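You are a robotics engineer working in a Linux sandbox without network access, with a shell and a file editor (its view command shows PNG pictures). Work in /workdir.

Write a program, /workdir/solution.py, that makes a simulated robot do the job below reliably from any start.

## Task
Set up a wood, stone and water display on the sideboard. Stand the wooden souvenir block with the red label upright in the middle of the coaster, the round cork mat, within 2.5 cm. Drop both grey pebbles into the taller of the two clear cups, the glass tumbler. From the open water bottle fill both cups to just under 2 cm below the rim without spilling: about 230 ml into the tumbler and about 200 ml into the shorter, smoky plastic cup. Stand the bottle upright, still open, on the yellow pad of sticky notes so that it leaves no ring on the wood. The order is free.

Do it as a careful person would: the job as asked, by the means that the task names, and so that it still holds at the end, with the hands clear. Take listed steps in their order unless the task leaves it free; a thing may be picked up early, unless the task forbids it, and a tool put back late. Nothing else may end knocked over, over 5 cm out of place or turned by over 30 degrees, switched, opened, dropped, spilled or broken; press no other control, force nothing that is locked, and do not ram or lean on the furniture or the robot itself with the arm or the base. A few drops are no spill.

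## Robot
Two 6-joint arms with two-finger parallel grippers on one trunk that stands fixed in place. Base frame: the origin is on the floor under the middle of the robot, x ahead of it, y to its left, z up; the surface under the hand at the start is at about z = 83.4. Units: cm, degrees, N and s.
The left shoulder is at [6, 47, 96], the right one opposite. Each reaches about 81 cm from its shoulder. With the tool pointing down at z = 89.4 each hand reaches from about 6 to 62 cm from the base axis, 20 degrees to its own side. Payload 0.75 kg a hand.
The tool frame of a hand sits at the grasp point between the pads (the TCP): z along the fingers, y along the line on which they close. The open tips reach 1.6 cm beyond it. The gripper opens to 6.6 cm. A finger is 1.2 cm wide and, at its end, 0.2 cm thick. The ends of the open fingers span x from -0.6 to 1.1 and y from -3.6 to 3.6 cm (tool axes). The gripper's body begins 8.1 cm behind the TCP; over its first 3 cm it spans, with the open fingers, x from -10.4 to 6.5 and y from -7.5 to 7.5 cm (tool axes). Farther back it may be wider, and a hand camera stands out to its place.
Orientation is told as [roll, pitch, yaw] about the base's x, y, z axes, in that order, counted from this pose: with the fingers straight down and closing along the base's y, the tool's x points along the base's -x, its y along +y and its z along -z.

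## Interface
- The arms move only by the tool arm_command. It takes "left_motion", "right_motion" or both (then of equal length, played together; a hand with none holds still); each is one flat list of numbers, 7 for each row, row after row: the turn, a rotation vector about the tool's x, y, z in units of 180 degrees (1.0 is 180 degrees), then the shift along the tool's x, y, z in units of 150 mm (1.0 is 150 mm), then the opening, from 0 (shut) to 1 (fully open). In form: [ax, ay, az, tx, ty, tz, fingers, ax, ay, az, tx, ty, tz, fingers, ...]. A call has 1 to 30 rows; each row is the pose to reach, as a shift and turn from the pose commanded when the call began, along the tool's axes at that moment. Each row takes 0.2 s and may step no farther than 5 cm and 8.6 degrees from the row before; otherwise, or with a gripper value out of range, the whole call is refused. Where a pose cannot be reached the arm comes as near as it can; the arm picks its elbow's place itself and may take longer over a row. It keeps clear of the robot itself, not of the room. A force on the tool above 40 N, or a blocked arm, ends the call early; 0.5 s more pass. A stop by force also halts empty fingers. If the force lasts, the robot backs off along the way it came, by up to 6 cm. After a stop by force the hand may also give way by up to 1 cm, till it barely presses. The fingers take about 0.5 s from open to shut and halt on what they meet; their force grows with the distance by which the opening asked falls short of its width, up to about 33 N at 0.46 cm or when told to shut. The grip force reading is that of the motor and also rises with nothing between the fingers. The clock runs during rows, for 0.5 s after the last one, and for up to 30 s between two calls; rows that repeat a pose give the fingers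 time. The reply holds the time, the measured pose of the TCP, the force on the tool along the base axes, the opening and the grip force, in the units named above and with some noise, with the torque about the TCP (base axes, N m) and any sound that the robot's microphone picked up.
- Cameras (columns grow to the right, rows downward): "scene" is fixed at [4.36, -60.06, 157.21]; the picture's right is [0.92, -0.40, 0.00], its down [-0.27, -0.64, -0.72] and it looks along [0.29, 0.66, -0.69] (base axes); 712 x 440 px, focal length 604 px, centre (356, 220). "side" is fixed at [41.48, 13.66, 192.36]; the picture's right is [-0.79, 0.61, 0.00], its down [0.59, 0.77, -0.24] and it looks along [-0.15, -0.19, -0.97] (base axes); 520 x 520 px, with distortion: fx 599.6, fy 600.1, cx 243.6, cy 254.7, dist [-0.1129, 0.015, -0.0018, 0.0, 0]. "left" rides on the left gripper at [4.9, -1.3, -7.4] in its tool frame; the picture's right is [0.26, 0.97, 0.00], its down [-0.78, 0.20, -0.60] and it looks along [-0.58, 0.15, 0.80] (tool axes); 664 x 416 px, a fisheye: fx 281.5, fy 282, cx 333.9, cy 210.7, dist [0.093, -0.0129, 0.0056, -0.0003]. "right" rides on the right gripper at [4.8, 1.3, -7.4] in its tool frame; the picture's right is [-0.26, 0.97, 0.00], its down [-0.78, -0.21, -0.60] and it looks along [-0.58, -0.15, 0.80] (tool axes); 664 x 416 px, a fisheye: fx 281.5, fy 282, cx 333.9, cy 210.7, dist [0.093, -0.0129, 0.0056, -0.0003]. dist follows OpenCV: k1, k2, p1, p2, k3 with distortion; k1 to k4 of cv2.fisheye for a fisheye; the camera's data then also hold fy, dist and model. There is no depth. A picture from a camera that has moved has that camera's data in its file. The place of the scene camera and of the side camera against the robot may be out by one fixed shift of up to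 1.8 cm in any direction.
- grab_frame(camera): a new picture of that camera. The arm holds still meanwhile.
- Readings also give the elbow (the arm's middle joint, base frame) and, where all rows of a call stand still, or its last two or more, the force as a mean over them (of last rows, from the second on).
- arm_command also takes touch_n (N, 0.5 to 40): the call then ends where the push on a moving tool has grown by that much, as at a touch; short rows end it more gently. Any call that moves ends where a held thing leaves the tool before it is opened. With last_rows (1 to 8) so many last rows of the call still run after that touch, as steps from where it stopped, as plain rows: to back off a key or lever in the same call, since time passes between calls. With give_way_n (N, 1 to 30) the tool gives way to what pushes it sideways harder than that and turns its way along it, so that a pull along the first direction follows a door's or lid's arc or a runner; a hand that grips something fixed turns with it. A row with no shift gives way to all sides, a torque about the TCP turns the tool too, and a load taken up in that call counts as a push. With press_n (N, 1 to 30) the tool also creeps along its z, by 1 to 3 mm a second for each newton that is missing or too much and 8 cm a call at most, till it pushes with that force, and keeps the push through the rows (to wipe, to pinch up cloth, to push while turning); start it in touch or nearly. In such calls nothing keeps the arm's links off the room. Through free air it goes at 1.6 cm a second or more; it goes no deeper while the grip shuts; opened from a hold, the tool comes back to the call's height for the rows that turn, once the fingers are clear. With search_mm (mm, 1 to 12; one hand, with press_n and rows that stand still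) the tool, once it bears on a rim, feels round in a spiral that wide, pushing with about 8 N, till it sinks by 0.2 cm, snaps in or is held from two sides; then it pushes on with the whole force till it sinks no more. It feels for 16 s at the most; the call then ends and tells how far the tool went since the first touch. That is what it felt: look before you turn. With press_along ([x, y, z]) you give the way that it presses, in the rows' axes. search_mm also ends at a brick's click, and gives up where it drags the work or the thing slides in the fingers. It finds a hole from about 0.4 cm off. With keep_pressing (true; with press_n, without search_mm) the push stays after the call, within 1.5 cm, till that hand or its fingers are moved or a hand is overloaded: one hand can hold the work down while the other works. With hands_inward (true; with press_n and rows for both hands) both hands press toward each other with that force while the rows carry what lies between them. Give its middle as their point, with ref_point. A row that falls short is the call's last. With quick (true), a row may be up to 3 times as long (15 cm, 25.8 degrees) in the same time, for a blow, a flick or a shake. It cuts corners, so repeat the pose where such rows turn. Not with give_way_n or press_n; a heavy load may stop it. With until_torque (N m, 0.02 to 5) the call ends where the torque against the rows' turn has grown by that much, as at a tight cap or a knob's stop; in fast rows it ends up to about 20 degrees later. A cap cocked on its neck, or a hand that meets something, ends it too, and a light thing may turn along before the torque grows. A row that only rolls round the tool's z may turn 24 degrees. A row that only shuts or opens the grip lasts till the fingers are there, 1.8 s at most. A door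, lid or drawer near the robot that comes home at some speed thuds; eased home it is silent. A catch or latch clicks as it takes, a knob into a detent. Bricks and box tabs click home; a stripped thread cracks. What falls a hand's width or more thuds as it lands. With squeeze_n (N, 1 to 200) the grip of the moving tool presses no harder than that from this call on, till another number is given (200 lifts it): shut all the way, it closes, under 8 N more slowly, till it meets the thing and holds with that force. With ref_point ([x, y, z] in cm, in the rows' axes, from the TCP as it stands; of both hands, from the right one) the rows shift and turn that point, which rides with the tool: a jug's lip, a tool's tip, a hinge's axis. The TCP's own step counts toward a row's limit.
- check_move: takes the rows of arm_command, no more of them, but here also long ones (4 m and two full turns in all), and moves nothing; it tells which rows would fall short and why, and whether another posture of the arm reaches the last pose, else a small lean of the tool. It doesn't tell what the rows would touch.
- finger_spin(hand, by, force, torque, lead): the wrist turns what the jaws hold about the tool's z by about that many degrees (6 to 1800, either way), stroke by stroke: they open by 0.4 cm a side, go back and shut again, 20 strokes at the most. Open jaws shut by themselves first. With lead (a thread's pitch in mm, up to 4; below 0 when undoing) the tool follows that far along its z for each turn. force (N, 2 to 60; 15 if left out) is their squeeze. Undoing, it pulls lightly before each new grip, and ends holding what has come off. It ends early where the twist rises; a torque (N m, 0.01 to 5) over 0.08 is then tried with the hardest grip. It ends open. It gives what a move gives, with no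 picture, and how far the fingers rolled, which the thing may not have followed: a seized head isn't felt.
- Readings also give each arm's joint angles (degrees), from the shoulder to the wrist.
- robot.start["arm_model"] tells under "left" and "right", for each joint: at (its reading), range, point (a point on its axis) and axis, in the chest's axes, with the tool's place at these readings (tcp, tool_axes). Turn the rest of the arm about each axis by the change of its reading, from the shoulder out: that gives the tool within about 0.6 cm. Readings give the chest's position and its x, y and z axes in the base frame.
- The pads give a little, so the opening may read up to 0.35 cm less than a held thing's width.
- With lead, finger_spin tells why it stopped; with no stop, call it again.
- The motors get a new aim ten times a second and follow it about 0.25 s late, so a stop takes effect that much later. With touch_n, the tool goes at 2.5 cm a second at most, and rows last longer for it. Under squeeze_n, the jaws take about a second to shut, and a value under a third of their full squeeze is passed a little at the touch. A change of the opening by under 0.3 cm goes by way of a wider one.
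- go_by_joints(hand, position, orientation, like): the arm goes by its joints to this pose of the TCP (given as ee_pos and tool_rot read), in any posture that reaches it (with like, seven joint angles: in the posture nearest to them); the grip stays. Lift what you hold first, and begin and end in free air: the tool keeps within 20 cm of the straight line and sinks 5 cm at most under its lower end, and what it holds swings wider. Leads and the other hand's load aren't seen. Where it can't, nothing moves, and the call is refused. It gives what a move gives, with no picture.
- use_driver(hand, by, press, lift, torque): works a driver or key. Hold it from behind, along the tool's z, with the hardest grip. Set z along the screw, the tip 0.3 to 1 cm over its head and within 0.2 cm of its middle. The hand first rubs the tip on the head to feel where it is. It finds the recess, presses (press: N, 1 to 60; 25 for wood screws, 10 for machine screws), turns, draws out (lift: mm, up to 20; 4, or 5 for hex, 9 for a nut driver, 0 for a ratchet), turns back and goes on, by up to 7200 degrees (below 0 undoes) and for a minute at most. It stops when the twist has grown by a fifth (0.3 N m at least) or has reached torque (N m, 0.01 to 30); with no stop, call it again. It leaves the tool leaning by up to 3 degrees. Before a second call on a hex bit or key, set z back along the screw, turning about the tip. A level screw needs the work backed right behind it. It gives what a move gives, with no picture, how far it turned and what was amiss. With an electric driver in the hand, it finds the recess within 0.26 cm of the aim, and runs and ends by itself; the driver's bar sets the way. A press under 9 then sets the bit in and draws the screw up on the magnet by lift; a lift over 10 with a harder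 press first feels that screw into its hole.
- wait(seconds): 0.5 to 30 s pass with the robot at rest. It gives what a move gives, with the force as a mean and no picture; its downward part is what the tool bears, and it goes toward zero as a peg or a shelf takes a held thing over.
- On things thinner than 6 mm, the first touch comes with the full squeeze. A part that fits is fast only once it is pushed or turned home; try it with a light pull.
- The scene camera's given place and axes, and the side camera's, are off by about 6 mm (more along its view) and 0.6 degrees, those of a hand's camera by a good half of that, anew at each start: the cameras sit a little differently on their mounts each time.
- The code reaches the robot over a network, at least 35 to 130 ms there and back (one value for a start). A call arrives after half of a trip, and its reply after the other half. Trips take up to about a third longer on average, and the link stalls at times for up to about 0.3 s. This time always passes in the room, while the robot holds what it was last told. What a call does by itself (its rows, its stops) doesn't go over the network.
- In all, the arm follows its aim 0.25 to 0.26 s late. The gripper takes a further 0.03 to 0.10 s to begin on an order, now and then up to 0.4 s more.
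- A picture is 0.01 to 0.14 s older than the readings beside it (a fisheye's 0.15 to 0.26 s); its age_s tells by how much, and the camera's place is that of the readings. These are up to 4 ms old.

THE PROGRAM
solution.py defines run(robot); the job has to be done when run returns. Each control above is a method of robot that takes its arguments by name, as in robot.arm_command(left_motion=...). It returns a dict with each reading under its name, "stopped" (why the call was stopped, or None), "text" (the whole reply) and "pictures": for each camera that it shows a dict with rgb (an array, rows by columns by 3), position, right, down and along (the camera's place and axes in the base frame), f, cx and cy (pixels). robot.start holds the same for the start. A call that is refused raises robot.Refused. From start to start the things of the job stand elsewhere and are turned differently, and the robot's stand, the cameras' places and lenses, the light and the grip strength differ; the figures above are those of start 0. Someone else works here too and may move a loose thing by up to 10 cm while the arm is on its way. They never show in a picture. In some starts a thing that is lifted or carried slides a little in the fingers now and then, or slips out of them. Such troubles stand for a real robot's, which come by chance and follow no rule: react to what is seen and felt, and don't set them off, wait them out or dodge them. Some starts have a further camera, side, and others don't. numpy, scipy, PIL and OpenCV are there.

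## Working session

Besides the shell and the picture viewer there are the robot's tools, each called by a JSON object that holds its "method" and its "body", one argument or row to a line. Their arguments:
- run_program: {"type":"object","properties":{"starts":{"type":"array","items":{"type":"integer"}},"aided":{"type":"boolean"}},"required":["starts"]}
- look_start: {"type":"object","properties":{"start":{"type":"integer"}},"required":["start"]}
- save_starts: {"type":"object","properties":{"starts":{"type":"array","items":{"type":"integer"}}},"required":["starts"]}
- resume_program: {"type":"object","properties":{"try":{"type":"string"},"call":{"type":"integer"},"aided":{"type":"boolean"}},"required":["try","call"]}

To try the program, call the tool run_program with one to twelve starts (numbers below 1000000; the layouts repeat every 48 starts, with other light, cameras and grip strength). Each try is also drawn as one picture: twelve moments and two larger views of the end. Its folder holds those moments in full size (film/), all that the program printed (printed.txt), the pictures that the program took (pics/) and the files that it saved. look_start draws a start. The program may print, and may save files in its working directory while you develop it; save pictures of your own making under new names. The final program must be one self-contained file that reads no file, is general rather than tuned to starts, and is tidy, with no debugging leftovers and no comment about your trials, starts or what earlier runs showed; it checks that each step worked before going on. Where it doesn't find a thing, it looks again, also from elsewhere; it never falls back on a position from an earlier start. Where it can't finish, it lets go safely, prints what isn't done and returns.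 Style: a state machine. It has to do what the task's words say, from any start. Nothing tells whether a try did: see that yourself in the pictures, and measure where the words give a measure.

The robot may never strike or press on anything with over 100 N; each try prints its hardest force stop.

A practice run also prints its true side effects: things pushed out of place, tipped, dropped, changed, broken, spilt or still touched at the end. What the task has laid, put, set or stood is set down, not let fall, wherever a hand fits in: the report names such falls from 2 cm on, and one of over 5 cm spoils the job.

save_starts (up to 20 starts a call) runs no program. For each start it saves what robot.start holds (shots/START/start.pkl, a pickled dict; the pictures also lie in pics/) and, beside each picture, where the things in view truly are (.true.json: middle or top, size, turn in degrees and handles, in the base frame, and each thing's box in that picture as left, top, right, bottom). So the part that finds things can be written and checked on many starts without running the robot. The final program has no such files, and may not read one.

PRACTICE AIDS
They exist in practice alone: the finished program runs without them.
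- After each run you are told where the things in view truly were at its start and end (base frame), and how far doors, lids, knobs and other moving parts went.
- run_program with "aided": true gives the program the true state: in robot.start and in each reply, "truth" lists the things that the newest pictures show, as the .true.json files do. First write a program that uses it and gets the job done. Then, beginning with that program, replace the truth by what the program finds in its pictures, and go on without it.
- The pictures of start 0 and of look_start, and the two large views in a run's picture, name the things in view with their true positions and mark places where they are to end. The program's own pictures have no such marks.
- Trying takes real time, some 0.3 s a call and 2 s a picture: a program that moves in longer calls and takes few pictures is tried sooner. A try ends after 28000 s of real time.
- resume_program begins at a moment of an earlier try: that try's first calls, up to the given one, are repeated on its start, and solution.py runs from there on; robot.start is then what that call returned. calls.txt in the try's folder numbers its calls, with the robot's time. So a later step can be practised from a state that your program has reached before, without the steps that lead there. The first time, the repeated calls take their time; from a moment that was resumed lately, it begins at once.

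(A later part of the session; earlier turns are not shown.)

```bash
cd /workdir && cat src/40_shapes.py src/50_plan.py src/55_scene.py
```

```text
# ---------------------------------------------------------------- what the things look like

BRIGHTER = np.array([1.2, 1.2, 0.6])
REDDER = np.array([4.0, -4.0, 0.0])
YELLOWER = np.array([1.5, 1.5, -3.0])
WARMER = np.array([3.0, 0.0, -3.0])


def ring(radius, height, count, opaque=False):
    """A level circle as points, tangents and the ways from which they can be seen."""
    points, tangents = circle(radius, height, count)
    return points, tangents, np.cross(tangents, UP) * opaque


def face(corners, normal, spacing):
    points, tangents = polyline(corners, spacing, closed=True)
    return points, tangents, np.tile(np.array(normal, float), (len(points), 1))


def level_corners(half_x, half_y, height):
    return [(half_x * i, half_y * j, height) for i, j in ((-1, -1), (1, -1), (1, 1), (-1, 1))]


def front_corners(x, right, left, low, high):
    return [(x, right, low), (x, left, low), (x, left, high), (x, right, high)]


def box(y, half_x, half_y, low, high, spacing):
    """The top and the sides of a box."""
    bottom, top = (np.array(level_corners(half_x, half_y, height)) + [0, y, 0] for height in (low, high))
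    return [face(top, UP, spacing)] + [face([bottom[k - 1], bottom[k], top[k], top[k - 1]],
                                            np.cross(top[k] - top[k - 1], UP), spacing) for k in range(4)]


def border(corners, spacing=1.5):
    return polyline(corners, spacing, closed=True)[0]


def dots(radius, height, count=12):
    return circle(radius, height, count)[0]


class Shape:
    """A thing's edges and contrasts in its own frame. A pose is x, y and the turn about the vertical.

    curves: edges fixed on the thing. profiles: heights and radii of round parts, whose outline depends on the view.
    contrasts: pairs of points, the way in which the first differ in colour from the second, and whence that shows.
    period: the turn after which it looks the same, or 0 for a round thing.
    """

    def __init__(self, curves, profiles=(), contrasts=(), period=0.0, spacing=0.9):
        self.curves, self.period = joined(*curves), period
        self.contrasts = [(*contrast, UP)[:4] for contrast in contrasts]
        pieces = [polyline([(r, 0, h) for h, r in profile], spacing) for profile in profiles]
        self.slopes = joined(*pieces) if pieces else None
        self.middle = UP * np.concatenate([part[0][:, 2] for part in curves + pieces]).mean()

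    def contours(self, poses, eye):
        """Points, tangents and visibility of the edges, for each pose, as seen from a place."""
        origins = np.c_[poses[:, :2], np.full(len(poses), TABLE)][:, None]
        spin = np.swapaxes(about(2, poses[:, 2]), 1, 2)
        points, tangents, normals = (part @ spin for part in self.curves)
        points = points + origins
        seen = ((eye - points) * normals).sum(-1) >= 0
        if self.slopes is None:
            return points, tangents, seen
        (radius, _, height), (flare, _, rise) = self.slopes[0].T, self.slopes[1].T
        to_eye = eye - origins
        distance = np.hypot(to_eye[..., 0], to_eye[..., 1]) + 1e-6
        toward = to_eye * [1, 1, 0] / distance[..., None]
        cosine = (radius + flare / rise * (to_eye[..., 2] - height)) / distance
        sine = np.sqrt(np.maximum(1 - cosine ** 2, 0))
        points, tangents, seen = [points], [tangents], [seen]
        for hand in (-1, 1):
            outward = toward * cosine[..., None] + hand * np.cross(UP, toward) * sine[..., None]
            points.append(origins + outward * radius[:, None] + UP * height[:, None])
            tangents.append(outward * flare[:, None] + UP * rise[:, None])
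            seen.append(sine > 0.3)
        return np.concatenate(points, 1), np.concatenate(tangents, 1), np.concatenate(seen, 1)

    def likeness(self, views, poses, slack, edges=True):
        """About 0 where the views show nothing of the kind, up to 1 where they show the thing within slack of a pose."""
        sums, counts = np.zeros((2, len(poses))), np.zeros((2, len(poses)))
        origins = np.c_[poses[:, :2], np.full(len(poses), TABLE)]
        for view in views:
            camera = view.camera
            ranges = np.linalg.norm(origins + self.middle - camera.place, axis=1)
            centres = camera.pixels(origins + self.middle)
            near = np.flatnonzero((ranges < SIGHT_RANGE) & (np.abs(centres - camera.centre) < camera.centre + 60).all(1))
            spread = np.clip(np.round(2 * slack * camera.focal[0] / np.median(ranges[near])) / 2, 1.2, 6) if len(near) else 0
            for part in np.array_split(near, len(near) // 1500 + 1) if len(near) else ():
                if edges:
                    points, tangents, seen = self.contours(poses[part], camera.place)
                    uv, normals = camera.outline(points, tangents)
                    shares = (seen & view.shows(uv)) / np.maximum(seen.sum(1, keepdims=True), 1)
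                    sums[0, part] += (edge_agreement(view.field(spread), uv, normals) * shares).sum(1)
                    counts[0, part] += shares.sum(1)
                spin = np.swapaxes(about(2, poses[part, 2]), 1, 2)
                facing = [(unit(camera.place - origins[part]) * (whence @ spin)).sum(1) > 0.2 for *_, whence in self.contrasts]
                for (inner, outer, way, _), faces in zip(self.contrasts, facing):
                    a, b = (camera.pixels(points @ spin + origins[part, None]) for points in (inner, outer))
                    shares = (view.shows(a) & view.shows(b)) * (faces / np.maximum(sum(facing), 1) / len(inner))[:, None]
                    sums[1, part] += (np.tanh((sample(view.colours, a) - sample(view.colours, b)) @ way) * shares).sum(1)
                    counts[1, part] += shares.sum(1)
        means = sums / (counts + 0.2 * np.sqrt(len(views)))
        return means[1] if not edges else means.mean(0) if self.contrasts else means[0]


SIGHT_RANGE = 58.0
TUMBLER_RIM, CUP_RIM = (9.2, 3.88), (7.5, 3.7)
BOTTLE_PROFILE = [(0.6, 3.15), (13.2, 3.15), (14.3, 2.95), (18.9, 1.28)]
BOTTLE_HEIGHT, MOUTH_RADIUS = 21.3, 1.15
COASTER_HEIGHT, PAD_HEIGHT, PEBBLE_HEIGHT = 0.6, 1.0, 1.3
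HEADSTOCK_Y = -3.9

SHAPES = {
    "coaster": Shape([ring(4.97, 0.5, 40)], contrasts=[(dots(4.2, 0.6), dots(5.9, 0.3), BRIGHTER),
                                                       (dots(2.5, 0.6), dots(6.5, 0.3), BRIGHTER)]),
    "pad": Shape([face(level_corners(3.8, 3.8, 0.75), UP, 0.8)], period=np.pi / 2,
                 contrasts=[(dots(3.0, 1.0), dots(6.2, 0.5), BRIGHTER), (dots(2.2, 1.0), dots(6.6, 0.5), BRIGHTER)]),
    "block": Shape([*box(0, 2.5, 5, 0, 4, 1.1), face(front_corners(-2.5, -4.6, 4.6, 0.4, 3.6), (-1, 0, 0), 1.2),
                    *box(HEADSTOCK_Y, 0.5, 1.15, 8.4, 12.5, 1.4)],
                   period=2 * np.pi,
                   contrasts=[(border(front_corners(-2.5, -3.6, 3.6, 1.4, 2.6)), border(level_corners(0.6, 3.6, 4)) - [1.3, 0, 0], REDDER, np.array([-1.0, 0, 0])),
                              (border(level_corners(1.8, 4.3, 4), 2.2), border(level_corners(1.8, 4.3, 4), 2.2) * [3.0, 1.7, 0.5], BRIGHTER)]),
    "tumbler": Shape([ring(TUMBLER_RIM[1], TUMBLER_RIM[0], 44), ring(3.4, 0.1, 24, opaque=True)],
                     [[(1.0, 3.55), (8.6, 3.9)]]),
    "cup": Shape([ring(CUP_RIM[1], CUP_RIM[0], 36), ring(3.2, 0.1, 24, opaque=True)], [[(0.6, 3.25), (7.2, 3.72)]]),
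    "bottle": Shape([ring(3.15, 6.6, 24, opaque=True), ring(3.15, 11.3, 24, opaque=True), ring(2.9, 0.2, 20, opaque=True),
                     ring(1.55, 19.85, 16, opaque=True), ring(1.55, 20.2, 16, opaque=True)], [BOTTLE_PROFILE]),
    "pebble": Shape([ring(1.05, 0.65, 16)]),
    "lid": Shape([ring(1.55, 1.0, 20)], contrasts=[(dots(0.9, 1.3), dots(2.8, 0.6), YELLOWER)]),
    "wall": Shape([face([(0, -16, 0), (0, 16, 0)], UP, 1.0)],
                  contrasts=[(border([(3, -16, 0), (3, 16, 0)]), border([(-1.2, -16, 0), (-1.2, 16, 0)]), BRIGHTER)]),
    "lamp": Shape([face(front_corners(0, -0.7, 0.7, 2, 30), (0, 0, 0), 1.5)],
                  contrasts=[(border([(0, y, 2), (0, y, 30)]), border([(0, 0, 2), (0, 0, 30)]), BRIGHTER) for y in (-2.2, 2.2)]),
    "trophy": Shape([ring(2.95, 3.0, 16)], [[(0.3, 3.0), (2.6, 3.0)], [(4.0, 1.8), (7.0, 0.55), (9.5, 0.85), (11.0, 0.4), (15.0, 0.4)]],
                    contrasts=[(dots(1.0, 17.3, 8), dots(3.2, 17.3, 8), YELLOWER), (dots(1.0, 4.6, 8), dots(3.0, 4.6, 8), YELLOWER)]),
    "chest": Shape([face(front_corners(-6.75, -11, 11, 0.2, 12), (0, 0, 0), 1.2)],
                   contrasts=[(border(front_corners(-6.75, -9.5, 9.5, 2, 10.5), 3), border(front_corners(-6.75, -9.5, 9.5, 2, 10.5), 3) * [1, 1.35, 1.9] - [0, 0, 5.6], REDDER)]),
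}


def peaks(poses, scores, apart, count):
    """The best poses that lie apart from each other."""
    chosen, scores = [], scores.copy()
    for _ in range(count):
        chosen.append(poses[np.argmax(scores)])
        scores[np.hypot(*(poses[:, :2] - chosen[-1][:2]).T) < apart] = -np.inf
    return chosen


def search(shape, views, places, count=6, yaw=None):
    """The likeliest poses of a thing near the places, and near a yaw if one is given, with their likeness."""
    turns = np.arange(0, shape.period - 0.01, np.pi / 12) if yaw is None else yaw + span(np.pi / 4, np.pi / 12)
    if shape.period:
        coarse = places[::3]
        poses = np.c_[np.repeat(coarse, len(turns[::2]), 0), np.tile(turns[::2], len(coarse))]
        seeds = peaks(poses, shape.likeness(views, poses, 0, edges=False), 3.0, count)
    else:
        poses = np.c_[places, np.zeros(len(places))]
        seeds = peaks(poses, shape.likeness(views, poses, 0.33), 2.5, count)
    found = []
    for pose in seeds:
        if shape.period:
            poses = [pose[0], pose[1], 0] + grid(span(1.5, 0.5), span(1.5, 0.5), turns)
            pose = poses[np.argmax(shape.likeness(views, poses, 0.38))]
        poses = pose + grid(span(0.6, 0.15), span(0.6, 0.15), span(0.13, 0.045) if shape.period else [0.0])
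        scores = shape.likeness(views, poses, 0.16)
        found.append((float(scores.max()), poses[np.argmax(scores)]))
    return sorted(found, key=lambda entry: -entry[0])


def fit(shape, view, origin, axes, doubt, reach):
    """Lay a thing's edges on those of one picture. Gives its origin and axes as that hand sees them.

    doubt: how far it may be turned about the TCP (radians) and shifted, and moved and turned on its own base.
    reach: how far from the guess its edges may lie, in cm.
    """
    scale = np.repeat(doubt, (3, 3, 2, 1))

    def posed(x):
        swing, shift, (dx, dy, spin) = turn(x[:3] * scale[:3]), x[3:6] * scale[3:6], x[6:] * scale[6:]
        return view.tcp + swing @ (origin + axes @ [dx, dy, 0] - view.tcp) + shift, swing @ axes @ about(2, spin)

    x = np.zeros(9)
    distance = np.linalg.norm(origin + axes @ shape.middle - view.camera.place)
    for pixels in np.geomspace(max(reach * view.camera.focal[0] / distance, 3.0), 2.0, 5):
        camera = view.within(*posed(x)).camera
        points, tangents, seen = (part[0] for part in shape.contours(np.zeros((1, 3)), camera.place))
        uv, normals = camera.outline(points, tangents)
        seen = seen & view.shows(uv)
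        points, uv, normals, steps = points[seen] - TABLE * UP, uv[seen], normals[seen], span(pixels, 0.25)
        if len(points) < 6:
            break
        strength = edge_strength(view.tensor, uv[:, None] + normals[:, None] * steps[:, None], normals[:, None])
        best = (np.sqrt(strength) * np.exp(-0.5 * (steps / pixels) ** 2)).argmax(1)
        found = uv + normals * steps[best, None]
        weight = np.minimum(strength.max(1) / 0.03, 1) * (best > 0) * (best < len(steps) - 1)

        def misfit(x):
            place, spin = posed(x)
            errors = ((view.camera.pixels(place + points @ spin.T) - found) * normals).sum(1) / max(pixels / 3, 1.0)
            return np.r_[0.6 * weight * errors / np.sqrt(1 + errors ** 2 / 3), x]

        x = least_squares(misfit, x, max_nfev=10).x
    return posed(x)
# ---------------------------------------------------------------- obstacles and routes

class Trouble(Exception):
    """A step did not work as it should."""


def prism(x=0.0, y=0.0, half_x=0.0, half_y=0.0, radius=0.0, top=0.0, bottom=-99.0):
    """An upright solid over a rectangle that is widened by a radius."""
    return [x, y, half_x, half_y, radius, bottom, top]


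SOLIDS = {
    "coaster": [prism(radius=5.0, top=COASTER_HEIGHT)],
    "pad": [prism(half_x=3.8, half_y=3.8, top=PAD_HEIGHT)],
    "lid": [prism(radius=1.6, top=1.3)],
    "pebble": [prism(radius=1.3, top=PEBBLE_HEIGHT)],
    "block": [prism(half_x=2.5, half_y=5.0, top=4.0), prism(y=0.9, half_y=2.0, radius=0.5, bottom=4.0, top=8.6),
              prism(y=HEADSTOCK_Y, half_y=2.3, radius=0.6, bottom=4.0, top=12.5)],
    "tumbler": [prism(radius=4.0, top=TUMBLER_RIM[0])],
    "cup": [prism(radius=3.8, top=CUP_RIM[0])],
    "bottle": [prism(radius=3.2, top=15.0), prism(radius=2.6, bottom=10.0, top=17.5),
               prism(radius=1.8, bottom=10.0, top=BOTTLE_HEIGHT)],
    "trophy": [prism(radius=3.0, top=3.5), prism(radius=2.0, top=19.4)],
    # The chest, its knobs, the lens and the body of the camera on it, and the room of the ship beside it.
    "chest": [prism(half_x=6.9, half_y=11.2, top=12.6), prism(x=-7.4, half_y=3.0, radius=1.1, top=10.0),
              prism(x=-4.0, y=-5.4, half_x=3.9, half_y=3.6, top=20.0),
              prism(x=0.5, y=-4.4, half_x=3.5, half_y=6.5, top=22.7),
              prism(y=26.0, half_x=7.0, half_y=12.0, top=41.0), prism(y=48.0, half_x=12.6, half_y=24.0, top=41.0)],
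    # The wall behind the sideboard's back edge, and the picture that hangs on it.
    "wall": [prism(x=51.0, half_x=50.0, half_y=200.0, top=200.0),
             prism(x=47.0, half_x=50.0, half_y=200.0, bottom=32.0, top=200.0)],
    "lamp": [prism(x=4.0, half_x=7.0, radius=1.5, top=200.0)],
}

# Balls (x, y, z, radius in tool axes) that fill a held thing, in its own frame.
BOTTLE_BALLS = np.array([(0, 0, 3.2, 3.2), (0, 0, 6.5, 3.3), (0, 0, 10, 3.3), (0, 0, 13.2, 3.2), (0, 0, 16.2, 2.3),
                         (0, 0, 18.3, 1.6), (0, 0, 20.1, 1.6)] + [(*p[:2], 1.0, 1.0) for p in dots(2.3, 0, 8)])
BLOCK_BALLS = np.array([(x, y, z, 1.1) for x in (-1.6, 1.6) for y in (-4.1, 0, 4.1) for z in (1.1, 3.0)]
                       + [(0, HEADSTOCK_Y + y, 10.5, 2.0) for y in (-1.3, 1.3)] + [(0, 0.9, 6.3, 2.4)])
NO_BALLS = np.zeros((0, 4))
LOAD_BALLS = {"bottle": BOTTLE_BALLS, "block": BLOCK_BALLS}


def placed_balls(name, origin, axes):
    balls = LOAD_BALLS.get(name, NO_BALLS)
    return np.c_[origin + balls[:, :3] @ axes.T, balls[:, 3]]


def gripper_balls(side, opening):
    """Balls in tool axes that fill a hand: the two fingertips first."""
    fingers = [(x, way * (opening / 2 + y), z, r) for x, y, z, r in
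               ((0.45, 0.2, 1.0, 0.7), (0.3, 0.6, -0.8, 1.1), (0, 1.2, -3.0, 1.7), (0, 1.5, -5.6, 2.4)) for way in (-1, 1)]
    rail = [(x, y, -9.1, 1.7) for x in (-1.3, 1.3) for y in (-6.0, -3.0, 0, 3.0, 6.0)]
    lens = 1.3 if side == "right" else -1.3
    rest = [(-8.7, 0, -11.5, 3.0), (-4.5, 0, -11.5, 2.5), (4.7, lens, -8.8, 2.2),
            (0, 0, -13.0, 3.6), (0, 0, -16.5, 3.6), (0, 0, -WRIST_TO_TCP, 4.0)]
    return np.array(fingers + rail + rest)


class Body:
    """An arm with its hand and load as balls. Fingertips and load may come down to the sideboard."""

    def __init__(self, side, opening, load=NO_BALLS):
        hand = gripper_balls(side, opening)
        self.side, self.balls = side, np.vstack([hand, load])
        self.shares = np.linspace(0.15, 1, 7)[:, None]
        self.radii = np.r_[self.balls[:, 3], np.linspace(3.8, 5.5, 7), [5.0] * 3]
        self.leeway = np.zeros(len(self.radii))
        self.leeway[:4], self.leeway[len(hand):len(self.balls)] = 3.0, 1.0

    def centres(self, joints):
        tcp, axes, elbow = forward(self.side, joints)
        hand = tcp[..., None, :] + self.balls[:, :3] @ np.swapaxes(axes, -1, -2)
        wrist, elbow = (tcp - WRIST_TO_TCP * axes[..., 2])[..., None, :], elbow[..., None, :]
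        upper = elbow + (SHOULDERS[self.side] - elbow) * np.array([[0.25], [0.5], [0.75]])
        return np.concatenate([hand, wrist + (elbow - wrist) * self.shares, upper], -2)

    def room(self, joints):
        """The balls that the arm fills at one posture or at several."""
        centres = self.centres(joints)
        return np.c_[centres.reshape(-1, 3), np.resize(self.radii, centres.shape[:-1]).ravel()]


class Obstacles:
    """The known things as solids, and balls that stand for the other arm."""

    def __init__(self, places, balls=NO_BALLS):
        self.solids, self.balls = [], balls
        for name, (x, y, yaw) in places.items():
            cos, sin = np.cos(yaw), np.sin(yaw)
            for dx, dy, *size in SOLIDS[kind_of(name)]:
                self.solids.append((x + cos * dx - sin * dy, y + sin * dx + cos * dy, cos, sin, *size))

    def distance(self, points):
        x, y, z = np.moveaxis(np.asarray(points - TABLE * UP, np.float32), -1, 0).copy()
        nearest = np.full(x.shape, 99.0, np.float32)
        for cx, cy, cos, sin, half_x, half_y, radius, bottom, top in np.array(self.solids, np.float32):
            u = np.abs((x - cx) * cos + (y - cy) * sin) - half_x
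            v = np.abs((y - cy) * cos - (x - cx) * sin) - half_y
            flat = np.hypot(np.maximum(u, 0), np.maximum(v, 0)) + np.minimum(np.maximum(u, v), 0) - radius
            upright = np.maximum(z - top, bottom - z)
            nearest = np.minimum(nearest, np.hypot(np.maximum(flat, 0), np.maximum(upright, 0))
                                 + np.minimum(np.maximum(flat, upright), 0))
        for bx, by, bz, radius in np.array(self.balls - [0, 0, TABLE, 0], np.float32):
            nearest = np.minimum(nearest, np.sqrt((x - bx) ** 2 + (y - by) ** 2 + (z - bz) ** 2) - radius)
        return nearest

    def gap(self, body, joints):
        """How far an arm stays from everything."""
        centres = body.centres(joints)
        return (np.minimum(self.distance(centres), centres[..., 2] - TABLE + body.leeway) - body.radii).min(-1)


def kind_of(name):
    return name.split()[0]


def strain(gap, spare, wanted=3.0):
    """What a pose costs by being near to things or to the arm's limits; over 100 where it will not do."""
    return (np.maximum(wanted - gap, 0) ** 2 + 30 * np.maximum(0.8 - gap, 0) + 100 * (gap < 0.1)
            + np.maximum(14 - spare, 0) ** 2 / 40 + 1000 * (spare < 2))


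def jumps(joints):
    """Whether a joint would have to swing round between poses that follow each other."""
    return (np.abs(np.diff(joints, axis=-2)) > 1.3).any((-1, -2))


def rate(body, obstacles, places, axes, bend):
    """Joint angles and cost of candidates, each a row of tool poses."""
    joints, spare = inverse(body.side, places, np.broadcast_to(axes, places.shape + (3,)), bend)
    costs = np.full(len(joints), 2000.0)
    fine = (spare.min(1) >= 2) & ~jumps(joints)
    if fine.any():
        each = strain(obstacles.gap(body, joints[fine]), spare[fine])
        costs[fine] = 0.7 * each.max(1) + 0.3 * each.mean(1)
    return joints, costs


def plan_route(body, obstacles, start, goal, solve, jitter, wanted, low=0.0):
    """Joint angles along a short and clear way between two states, which solve turns into joints and spare degrees.

    The way has two corners, which are drawn at random and improved. With low, height costs too.
    """
    def ways(corners, steps):
        ends = np.broadcast_to(start, corners[:, 0].shape), corners[:, 0], corners[:, 1], np.broadcast_to(goal, corners[:, 0].shape)
        share = (np.arange(steps) / steps)[:, None]
        legs = [a[:, None] + (b - a)[:, None] * share for a, b in zip(ends[:-1], ends[1:])]
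        return solve(np.concatenate(legs + [ends[-1][:, None]], 1))

    def judge(corners, steps):
        joints, spare = ways(corners, steps)
        tcp, gap = forward(body.side, joints)[0], obstacles.gap(body, joints)
        length = np.linalg.norm(np.diff(tcp, axis=1), axis=2) + 8 * np.linalg.norm(np.diff(joints, axis=1), axis=2)
        floor = np.minimum(gap[:, 0], gap[:, -1]).clip(max=0.8) - 0.25
        fine = (gap.min(1) >= floor) & (spare.min(1) >= min(0, spare[0, 0]) - 1) & ~jumps(joints)
        toll = 0.3 * np.minimum(strain(gap, spare, wanted), 200) + low * np.maximum(tcp[..., 2] - tcp[:, :1, 2], 0)
        return (length * (1 + (toll[:, 1:] + toll[:, :-1]) / 2)).sum(1) + 1000 * ~fine, fine, joints, gap

    chance = np.random.default_rng(0)
    best = np.array([start + (goal - start) * share for share in (1 / 3, 2 / 3)])
    _, fine, joints, gap = judge(best[None], 30)
    if fine[0] and gap.min() >= wanted:
        return joints[0]
    for rounds in ((1.0, 0.6, 0.3, 0.15), (2.0, 1.5, 1.0, 0.5, 0.25, 0.12)):
        for scale in rounds:
            draws = chance.normal(size=(120, 2, len(start))) * 0.7 + chance.normal(size=(120, 1, len(start))) * 0.7
            corners = best + draws * jitter * scale * (np.arange(120) > 0)[:, None, None]
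            best = corners[np.argmin(judge(corners, 12)[0])]
        _, fine, joints, _ = judge(best[None], 30)
        if fine[0]:
            return joints[0]
    raise Trouble(f"no clear way for the {body.side} arm")
# ---------------------------------------------------------------- where the things are

FOOTPRINTS = {"coaster": 5.0, "block": 2.5, "trophy": 3.0, "chest": 6.5, "bottle": 3.2, "tumbler": 3.4, "cup": 3.2,
              "pad": 3.8, "lid": 1.6, "pebble": 1.1}
LEAST_LIKENESS = {"coaster": 0.5, "block": 0.42, "trophy": 0.3, "chest": 0.35, "bottle": 0.3, "tumbler": 0.28,
                  "cup": 0.28, "pad": 0.35, "lid": 0.4, "pebble": 0.22, "wall": 0.2, "lamp": 0.3}
LEAST_CLOSE_LIKENESS = {"coaster": 0.4, "block": 0.4, "bottle": 0.4, "tumbler": 0.36, "cup": 0.36, "pad": 0.4, "pebble": 0.38}
SUPPORTS = {"block": ("coaster", COASTER_HEIGHT), "bottle": ("pad", PAD_HEIGHT)}
NEEDED = ("coaster", "block", "bottle", "tumbler", "cup", "pad", "pebble 1", "pebble 2")
STANDING_DOUBT = (0.012, 0.3, 0.6, 0.08)


class Scene:
    """The things' poses on the sideboard, as far as the pictures have told."""

    def __init__(self):
        self.places = {}

    def without(self, *names):
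        return {name: pose for name, pose in self.places.items() if name not in names}

    def base_of(self, name, pose):
        """How high over the sideboard a thing stands at a pose."""
        support, height = SUPPORTS.get(name, (None, 0.0))
        return height if support in self.places and flat_distance(pose, self.places[support]) < 3.5 else 0.0

    def frame(self, name):
        pose = self.places[name]
        return on_table(pose, self.base_of(name, pose)), about(2, pose[2])

    def candidates(self, name, views, places, count=6, yaw=None):
        """Likeness and pose of what looks like a thing near these places and overlaps no other thing."""
        kind = kind_of(name)
        stacked = [each for thing, (support, _) in SUPPORTS.items() if name in (thing, support) for each in (thing, support)]
        others = Obstacles(self.without(name, *stacked))

        def has_room(xy):
            return others.distance(np.c_[xy, np.full(len(xy), TABLE + 0.2)]) > FOOTPRINTS[kind] - 0.9

        found = search(SHAPES[kind], views, places[has_room(places)], count, yaw)
        return [(score, pose) for score, pose in found if score > LEAST_LIKENESS[kind] and has_room(pose[None, :2])[0]]

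    def survey(self, views):
        """Find everything afresh, the plainest things first."""
        self.places = {}
        self.find_along("wall", views, grid(np.arange(40, 90, 0.25), [-25.0]))
        area = grid(np.arange(20, self.places.get("wall", [76])[0], 0.6), np.arange(-62, 50, 0.6))
        for name in ("coaster", "block", "trophy", "chest", "bottle", "tumbler", "cup", "pad", "lid", "pebble 1", "pebble 2"):
            found = self.candidates(name, views, area)
            if found:
                self.places[name] = found[0][1]
        if "wall" in self.places:
            rightmost = min(pose[1] for pose in self.places.values())
            self.find_along("lamp", views, grid(self.places["wall"][0] - np.arange(9, 4, -0.5), np.arange(rightmost - 3, -85, -0.3)))

    def find_along(self, name, views, places):
        """Put a fixture at the first of these places that looks nearly as much like it as any."""
        poses = np.c_[places, np.zeros(len(places))]
        scores = SHAPES[name].likeness(views, poses, 0.3)
        if scores.max() > LEAST_LIKENESS[name]:
            self.places[name] = poses[np.argmax(scores > 0.78 * scores.max())]

    def around(self, name, reach):
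        steps = grid(span(reach, 0.6), span(reach, 0.6))
        return self.places[name][:2] + steps[np.hypot(*steps.T) <= reach]

    def refind(self, name, views, reach):
        """Look for a thing in several views within reach of where it was. Tells whether it was found."""
        found = self.candidates(name, views, self.around(name, reach))
        if found:
            self.places[name] = found[0][1]
        return bool(found)

    def spot(self, name, view):
        """A thing's origin and axes as a hand sees them, if the view shows it about where it should be."""
        shape, (origin, axes) = SHAPES[kind_of(name)], self.frame(name)
        reach = 7.0 if name == "block" else 1.5
        guesses = [np.zeros(3)] + [pose for _, pose in search(shape, [view.within(origin, axes)], grid(*[span(reach, 0.5)] * 2), 2, 0.0)]
        fitted = [fit(shape, view, origin + axes @ [x, y, 0], axes @ about(2, yaw), STANDING_DOUBT, 0.4) for x, y, yaw in guesses]
        scores = [shape.likeness([view.within(*frame)], np.zeros((1, 3)), 0.1)[0] for frame in fitted]
        best = int(np.argmax(scores + np.r_[0.05, 0, 0]))
        if scores[best] < LEAST_CLOSE_LIKENESS[kind_of(name)]:
            return None
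        origin, axes = fitted[best]
        self.places[name] = np.r_[origin[:2], np.radians(heading_of(axes[:, 0])) if shape.period else 0.0]
        return origin, axes
```

```bash
cd /workdir && cat src/60_hand.py src/70_choose.py
```

```text
# ---------------------------------------------------------------- a hand

def reading_axes(angles):
    return Rotation.from_euler("xyz", angles, degrees=True).as_matrix() @ TOOL_DOWN


def lengths_along(places, axes, step, swing):
    """The running length of a row of poses, in steps of so many cm or degrees."""
    turns = np.degrees(np.linalg.norm(turn_of(axes[1:] @ np.swapaxes(axes[:-1], 1, 2)), axis=1))
    return np.r_[0, np.cumsum(np.maximum(np.linalg.norm(np.diff(places, axis=0), axis=1) / step, turns / swing) + 1e-6)]


class Hand:
    """One arm, moved by its true joint angles: the readings plus the offsets that the survey finds."""

    def __init__(self, robot, side):
        self.robot, self.side = robot, side
        self.offsets = np.zeros(6)
        self.note(robot.start)
        self.aim = self.readings.copy()
        self.target = self.readings.copy()
        self.opening = FULL_OPENING
        self.load, self.grip, self.held_width = None, None, 0.0
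        self.way_out = []
        camera, axes = Camera(robot.start["pictures"][side]), reading_axes(robot.start[side + "_tool_rot"])
        self.told_mount = camera.posed(axes.T @ (camera.place - robot.start[side + "_ee_pos"]), axes.T @ camera.axes)
        self.mount = calibrate_mount(self.told_mount, [robot.start["pictures"][side]["rgb"]])

    def note(self, reply):
        self.time = float(reply["t"])
        self.readings = np.radians(np.delete(reply[self.side + "_joint angles"], 2))
        self.width = float(reply[self.side + "_grip_width"])
        self.force = np.array(reply[self.side + "_wrist_force"], float)

    @property
    def joints(self):
        return self.readings + self.offsets

    @property
    def bend(self):
        return 1 if self.joints[4] > 0 else -1

    @property
    def pose(self):
        return forward(self.side, self.joints)[:2]

    @property
    def goal(self):
        return forward(self.side, self.target)[:2]

    @property
    def body(self):
        return Body(self.side, self.width, placed_balls(self.load, *self.grip) if self.load else NO_BALLS)

    @property
    def room(self):
        return self.body.room(self.joints)

    def grasp(self, name, origin, axes, width, force):
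        """Shut the fingers on a thing at a pose, which should leave them within a range of widths."""
        self.set_fingers(0.0, squeeze_n=force)
        if not width[0] < self.width < width[1]:
            raise Trouble(f"the fingers found no hold on the {name}")
        tcp, tool = self.pose
        self.load, self.grip, self.held_width = name, (tool.T @ (origin - tcp), tool.T @ axes), self.width

    def release(self, opening):
        self.load = None
        self.set_fingers(opening)

    @property
    def holds(self):
        return self.load is not None and self.width > 0.6 * self.held_width

    def tool_for(self, origin, axes):
        """The tool poses that bring the held thing to these poses."""
        tool = axes @ self.grip[1].T
        return origin - tool @ self.grip[0], tool

    def held_pose(self):
        tcp, tool = self.pose
        return tcp + tool @ self.grip[0], tool @ self.grip[1]

    def command(self, aims, **options):
        """One call through these joint aims."""
        place, axes, _ = forward(self.side, self.aim)
        places, turns, _ = forward(self.side, aims)
        rows = np.c_[turn_of(axes.T @ turns) / np.pi, (places - place) @ axes / 15,
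                     np.full(len(aims), self.opening / FULL_OPENING)]
        reply = self.robot.arm_command(**{self.side + "_motion": rows.ravel().tolist()}, **options)
        self.note(reply)
        self.aim = aims[-1]
        stop = reply["stopped"] or ("a pose was out of reach" if "out of reach" in reply["text"] else None)
        if stop:
            self.aim, self.target = self.readings.copy(), self.joints
            raise Trouble(f"the {self.side} arm stopped: {stop}")
        if self.load and not self.holds:
            raise Trouble(f"the {self.load} slipped out of the fingers")

    def follow(self, path, step=4.5, swing=8.0, keep_trim=True):
        """Move smoothly along true joint angles by at most so many cm and degrees a row."""
        trim = self.aim - self.target + self.offsets
        path = np.vstack([self.target, path])
        fading = np.ones(len(path)) if keep_trim else np.linspace(1, 0, len(path))
        aims = path - self.offsets + trim * fading[:, None]
        length = lengths_along(*forward(self.side, aims)[:2], step, swing)
        calls = int(np.ceil(1.4 * length[-1] / 28))
        rows = int(np.ceil(1.4 * length[-1] / calls))
        time = np.arange(1, rows + 1) / rows
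        eased = time - 0.35 * np.sin(2 * np.pi * time) / (2 * np.pi)
        for call in range(calls):
            marks = (call + eased) / calls * length[-1]
            self.target = np.array([np.interp(marks[-1], length, joint) for joint in path.T])
            self.command(np.array([np.interp(marks, length, joint) for joint in aims.T]).T)

    def solve(self, place, axes):
        joints, spare = inverse(self.side, place, axes, self.bend)
        if spare.min() < -3:
            raise Trouble(f"the {self.side} arm cannot reach there")
        return joints

    def line(self, place, axes=None, **pace):
        """Move the tool straight to a pose."""
        start, start_axes = self.goal
        share = np.linspace(0, 1, 21)[1:, None]
        turns = turn(share * turn_of((start_axes if axes is None else axes) @ start_axes.T))
        self.follow(self.solve(start + share * (place - start), turns @ start_axes), **pace)

    def shift(self, by, **pace):
        self.line(self.goal[0] + by, **pace)

    def catch_up(self, share):
        """Let the next move make up for a share of what the soft joints trail behind their target."""
        self.target = self.target + share * np.clip(self.joints - self.target, -0.04, 0.04)

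    def settle(self, within=0.2, tries=4):
        target, (goal, goal_axes) = self.target, self.goal
        for _ in range(tries):
            place, axes = self.pose
            if np.linalg.norm(place - goal) < within and np.linalg.norm(turn_of(axes @ goal_axes.T)) < within / 14:
                break
            self.catch_up(0.8)
            self.follow(target[None], step=0.8)

    def touch_down(self, place, axes, early):
        """Lower the tool until its fingertips or its load bear lightly, at a place or up to so much above it."""
        self.line(place + (early + 0.4) * UP, axes, step=1.0)
        self.settle(0.3, 2)
        stuck = -1.2
        for height in np.arange(early, -3.0, -0.4):
            before = np.array([self.pose[0][2], forward(self.side, self.aim)[0][2]])
            self.catch_up(0.3)
            self.line(place + height * UP, axes)
            sunk, pushed = before - [self.pose[0][2], forward(self.side, self.aim)[0][2]]
            stuck = 0.0 if sunk > 0.6 * pushed else stuck + pushed - sunk
            if stuck > 0.7:
                self.shift(stuck * UP)
                return
        raise Trouble(f"the {self.side} hand found nothing to bear on")

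    def back_out(self):
        while self.way_out:
            self.line(*self.way_out.pop(0), step=1.5)

    def travel(self, joints, obstacles):
        """Take the empty hand to a posture by a clear way."""
        def solve(q):
            return q, np.degrees(np.minimum(q - JOINT_RANGES[:, 0], JOINT_RANGES[:, 1] - q).min(-1))

        def solve_bent(q):
            return q, np.minimum(solve(q)[1], np.degrees(q[..., 4] * self.bend - 0.15))

        same_bend = joints[4] * self.bend > 0
        path = plan_route(self.body, obstacles, self.target, joints, solve_bent if same_bend else solve,
                          np.radians([14, 14, 14, 16, 20, 20]), 5.0)
        straight = np.flatnonzero(np.abs(path[:, 4]) < 0.2)
        if not same_bend:
            first, last = max(straight[0] - 1, 0), min(straight[-1] + 1, len(path) - 1)
            self.follow(path[:first + 1], keep_trim=False)
            self.bend_over(path[last])
            path = path[last:]
        self.follow(path, keep_trim=False)

    def bend_over(self, joints):
        """Pass the straight wrist, which rows cannot."""
        aim = joints - self.offsets
        place, axes, _ = forward(self.side, aim)
        reply = self.robot.go_by_joints(
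            hand=self.side, position=place.tolist(), like=np.insert(np.degrees(aim), 2, 0.0).tolist(),
            orientation=Rotation.from_matrix(axes @ TOOL_DOWN).as_euler("xyz", degrees=True).tolist())
        self.note(reply)
        if reply["stopped"] or np.abs(self.readings - aim).max() > 0.15:
            self.aim, self.target = self.readings.copy(), self.joints
            raise Trouble(f"the {self.side} arm did not take its posture")
        self.aim, self.target = aim, joints

    def carry(self, place, axes, obstacles, **pace):
        """Take the held thing to a tool pose by a clear and low way, tilting it no further than at either end."""
        def state_of(tcp, tool):
            thing = tool @ self.grip[1]
            lean = np.cross(UP, thing[:, 2])
            tilt = unit(lean) * np.arctan2(np.linalg.norm(lean), thing[2, 2])
            return np.r_[tcp, tilt[:2], np.radians(heading_of((turn(-tilt) @ thing)[:, 0]))]

        def solve(states):
            tilts = turn((states[..., 3:] * [1, 1, 0]).reshape(-1, 3)).reshape(states.shape[:-1] + (3, 3))
            return inverse(self.side, states[..., :3], tilts @ about(2, states[..., 5]) @ self.grip[1].T, self.bend)

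        start, goal = state_of(*self.goal), state_of(place, axes)
        goal[5] = start[5] + (goal[5] - start[5] + np.pi) % (2 * np.pi) - np.pi
        self.follow(plan_route(self.body, obstacles, start, goal, solve, np.array([5, 5, 5, 0, 0, 0.25]), 3.5, 0.04),
                    **pace)

    def set_fingers(self, opening, **options):
        """Open or shut the fingers and wait until they are at rest."""
        if opening != self.opening:
            self.opening, before = opening, -1.0
            while abs(self.width - before) > 0.06 and abs(self.width - opening) > 0.1:
                before = self.width
                self.command(np.array([self.aim] * 2), **options)

    def look(self, still=True):
        """A picture, by default after the arm has come to rest."""
        if still:
            self.command(self.aim[None])
        return self.view_of(self.robot.grab_frame(camera=self.side)["pictures"][self.side])

    def view_of(self, picture):
        camera = Camera(picture)
        tool = camera.axes @ self.told_mount.axes.T
        readings = inverse(self.side, camera.place - tool @ self.told_mount.place, tool, self.bend)[0]
        mask = finger_mask(self.mount, self.width, 4)
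        view = View(self.side, readings, self.mount, np.ascontiguousarray(picture["rgb"]), mask)
        view.locate(self.offsets)
        return view
# ---------------------------------------------------------------- choosing poses

GRASP_HEIGHT, CONE_HEIGHT = 11.3, 16.8
STAND_OFF, PEBBLE_OPENING = 8.0, 4.6
POUR_TILTS = np.array([45.0, 60.0, 70.0, 80.0, 90.0, 102.0])
RIMS = {"tumbler": TUMBLER_RIM, "cup": CUP_RIM}


class Choice:
    """The cheapest of some candidates, each a row of tool poses, with the values that describe it."""

    def __init__(self, body, obstacles, places, axes, liking, values, bends=(1, -1), near=None):
        rated = [rate(body, obstacles, places, axes, bend) for bend in bends]
        self.costs = np.array([costs for _, costs in rated]) + liking
        if near is not None:
            self.costs += np.array([0.25 * np.linalg.norm(joints[:, 0] - near, axis=1) for joints, _ in rated])
        which, index = np.unravel_index(np.argmin(self.costs), self.costs.shape)
        self.cost, self.values = float(self.costs[which, index]), values[index]
        self.joints, self.places = rated[which][0][index], places[index]
        self.axes = np.broadcast_to(axes, places.shape + (3,))[index]

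    def or_trouble(self, what):
        if self.cost > 100:
            raise Trouble(f"no room to {what}")
        return self


def backed_off(places, axes, *backs):
    """Rows of places that lie so far back along the tool."""
    return places[..., None, :] - np.array(backs)[:, None] * axes[..., None, :, 2]


def viewpoint(hand, name, places, balls, dips, ranges, marks=(), avoid=()):
    """A pose from which a hand's camera has a free sight of a thing, and of some marks near it."""
    centre = on_table(places[name]) + SHAPES[kind_of(name)].middle
    values = grid(np.arange(-150, 151, 7.5), dips, ranges)
    axes = tool_axes(values[:, 0], values[:, 1])
    tcp = centre - axes @ hand.mount.place - values[:, 2:] * (axes @ hand.mount.rays(hand.mount.centre - [0, 95]))
    eyes = tcp + axes @ hand.mount.place
    radius = FOOTPRINTS[kind_of(name)]
    marks = np.vstack([centre + dots(radius, 0, 6), on_table(places[name], 1.5) + dots(radius, 0, 6), np.reshape(marks, (-1, 3))])
    share = np.linspace(0.12, 0.95, 16)[:, None, None, None]
    others = Obstacles({other: pose for other, pose in places.items() if other != name}, balls)
    hidden = np.clip(0.5 - others.distance(marks + (eyes[:, None] - marks) * share).min(0), 0, 1).mean(1)
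    liking = 14 * hidden + 0.12 * (values[:, 2] - ranges[0]) + 0.06 * np.abs(values[:, 1] - dips[0])
    for eye in avoid:
        liking += 6 * np.exp(-(np.linalg.norm(eyes - eye, axis=1) / 12) ** 2)
    return Choice(Body(hand.side, FULL_OPENING), Obstacles(places, balls + [0, 0, 0, 3.0]), tcp[:, None], axes[:, None],
                  liking, values, near=hand.joints)


def block_grasps(pose):
    """Tool poses across the block's base or its headstock, with the width that the fingers meet and a cost."""
    grasps = [((0, y, 2.5), dip, 0, 5.0, 0.3 * y + 0.02 * abs(dip - 55)) for y in (1.0, 2.5) for dip in (35, 45, 55, 65)]
    grasps += [((0, HEADSTOCK_Y, 10.8), dip, roll, 1.0, 3.0) for dip in range(30, 151, 15) for roll in (0, 180)]
    spots, dips, rolls, widths, liking = (np.array(column, float) for column in zip(*grasps))
    spin = about(2, pose[2])
    return on_table(pose) + spots @ spin.T, spin @ tool_axes(-90.0, dips, rolls), widths, liking


def block_set_down(hand, grip, spot, yaw, obstacles, bends):
    """How to turn the block so that the hand can stand it on a spot and leave."""
    yaws = yaw + np.radians(np.arange(-90, 91, 15.0))
    spins = about(2, yaws)
    axes = spins @ grip[1].T
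    tcp = spot + spins @ [0, 0.4, 0] - axes @ grip[0]
    body = Body(hand.side, FULL_OPENING, placed_balls("block", *grip))
    places = np.concatenate([tcp[:, None], backed_off(tcp + UP, axes, STAND_OFF)], 1)
    return Choice(body, obstacles, places, axes[:, None], 1.2 * np.abs(yaws - yaw), yaws, bends)


def block_pick(hand, pose, spot, obstacles):
    """The grasp that suits both the block's place and the spot where it is to stand."""
    places, axes, widths, liking = block_grasps(pose)
    corners = on_table(pose) + border(level_corners(2.5, 5, 4)) @ about(2, pose[2]).T
    past_fingers = finger_mask(hand.mount, FULL_OPENING, 4)
    liking += [10 * (1 - sample(past_fingers, hand.mount.carried(tcp - STAND_OFF * tool[:, 2], tool).pixels(corners)).mean())
               for tcp, tool in zip(places, axes)]
    choices = []
    for bend in (1, -1):
        later = [block_set_down(hand, (tool.T @ (on_table(pose) - tcp), tool.T @ about(2, pose[2])), spot, pose[2],
                                obstacles, (bend,)).cost for tcp, tool in zip(places, axes)]
        rows = np.concatenate([backed_off(places, axes, STAND_OFF, STAND_OFF / 2, 0), places[:, None] + 2.5 * UP], 1)
        choices.append(Choice(Body(hand.side, FULL_OPENING), obstacles, rows, axes[:, None], liking + later,
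                              np.c_[np.arange(len(widths)), widths], (bend,), hand.joints))
    return min(choices, key=lambda choice: choice.cost)


def pebble_pick(hand, pose, obstacles):
    values = grid(np.arange(-180, 180, 7.5), [90.0, 80.0, 70.0, 60.0, 50.0, 42.0], [0.0, 180.0])
    axes = tool_axes(*values.T)
    tcp = on_table(pose, 0.6) - axes @ [0.45, 0, 1.0] + 0.2 * UP
    liking = 0.05 * (90 - values[:, 1]) + (values[:, 2] > 0)
    return Choice(Body(hand.side, PEBBLE_OPENING), obstacles, backed_off(tcp, axes, STAND_OFF, STAND_OFF / 2, 0),
                  axes[:, None], liking, values, near=hand.joints)


def pebble_drop(hand, pose, obstacles):
    values = grid(np.arange(-180, 180, 15.0), [90.0, 80.0, 70.0])
    axes = tool_axes(*values.T)
    tcp = on_table(pose, TUMBLER_RIM[0] - 0.8) - axes @ [0.45, 0, 0]
    return Choice(Body(hand.side, 3.0), obstacles, backed_off(tcp, axes, STAND_OFF, STAND_OFF / 2, 0), axes[:, None],
                  0.05 * (90 - values[:, 1]), values, (hand.bend,), hand.joints)


def bottle_grip(dip):
    """How the bottle is meant to sit in the fingers."""
    axes = tool_axes(0.0, dip).T
    return axes @ (-GRASP_HEIGHT * UP), axes


def bottle_stand(side, grip, spot, obstacles, bend):
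    """Tool poses at a bottle that stands on a spot: round its body, round its cone, and standing off."""
    yaws = np.radians(np.arange(-60, 121, 5.0))
    axes = about(2, yaws) @ grip[1].T
    tcp = spot - axes @ grip[0]
    cone = tcp + (CONE_HEIGHT - GRASP_HEIGHT) * UP
    back = cone - STAND_OFF * unit(axes[:, :, 2] * [1, 1, 0])
    return Choice(Body(side, FULL_OPENING), obstacles, np.stack([tcp, cone, back], 1), axes[:, None], 0.0, yaws, (bend,))


def pouring_poses(grip, name, pose, values, tilts):
    """Tool poses that hold the bottle's lip over a cup. Values: the way of the pour, the hand's turn, extra height."""
    way, swivel, extra = (values[..., k, None] for k in range(3))
    tilt, way = np.radians(tilts), np.radians(way)
    toward = np.stack([np.cos(way), np.sin(way), 0 * way], -1)
    tipping = np.cross(UP, toward) * tilt[:, None]
    bottle = turn(tipping.reshape(-1, 3)).reshape(tipping.shape + (3,)) @ about(2, way + np.radians(swivel))
    height = extra + np.maximum(RIMS[name][0] + 3.2 + 3.8 * np.maximum(np.cos(tilt), 0),
                                BOTTLE_HEIGHT * np.cos(tilt) + 3.2 * np.sin(tilt) + 2.2)
    mouth = on_table(pose) + height[..., None] * UP - toward * (1.1 + MOUTH_RADIUS * np.cos(tilt))[:, None]
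    axes = bottle @ grip[1].T
    return mouth - BOTTLE_HEIGHT * bottle[..., 2] - axes @ grip[0], axes


def pour_choice(side, grip, name, pose, obstacles, bend, avoid=()):
    """From where to pour into a cup. The bottle is tipped mostly by rolling the hand, which the pads hold best."""
    values = grid(np.arange(-180, 180, 7.5), [-115, -102, -90, -78, -65, -52, 52, 65, 78, 90, 102], [0.0, 1.2, 2.5, 4.0])
    places, axes = pouring_poses(grip, name, pose, values, POUR_TILTS)
    body = Body(side, 6.0, placed_balls("bottle", *grip))
    liking = 0.5 * values[:, 2] + ((np.abs(values[:, 1]) - 90) / 22) ** 2
    for way in avoid:
        liking += 200 * (np.abs((values[:, 0] - way + 180) % 360 - 180) < 20)
    return Choice(body, obstacles, places, axes, liking, values, (bend,))
```

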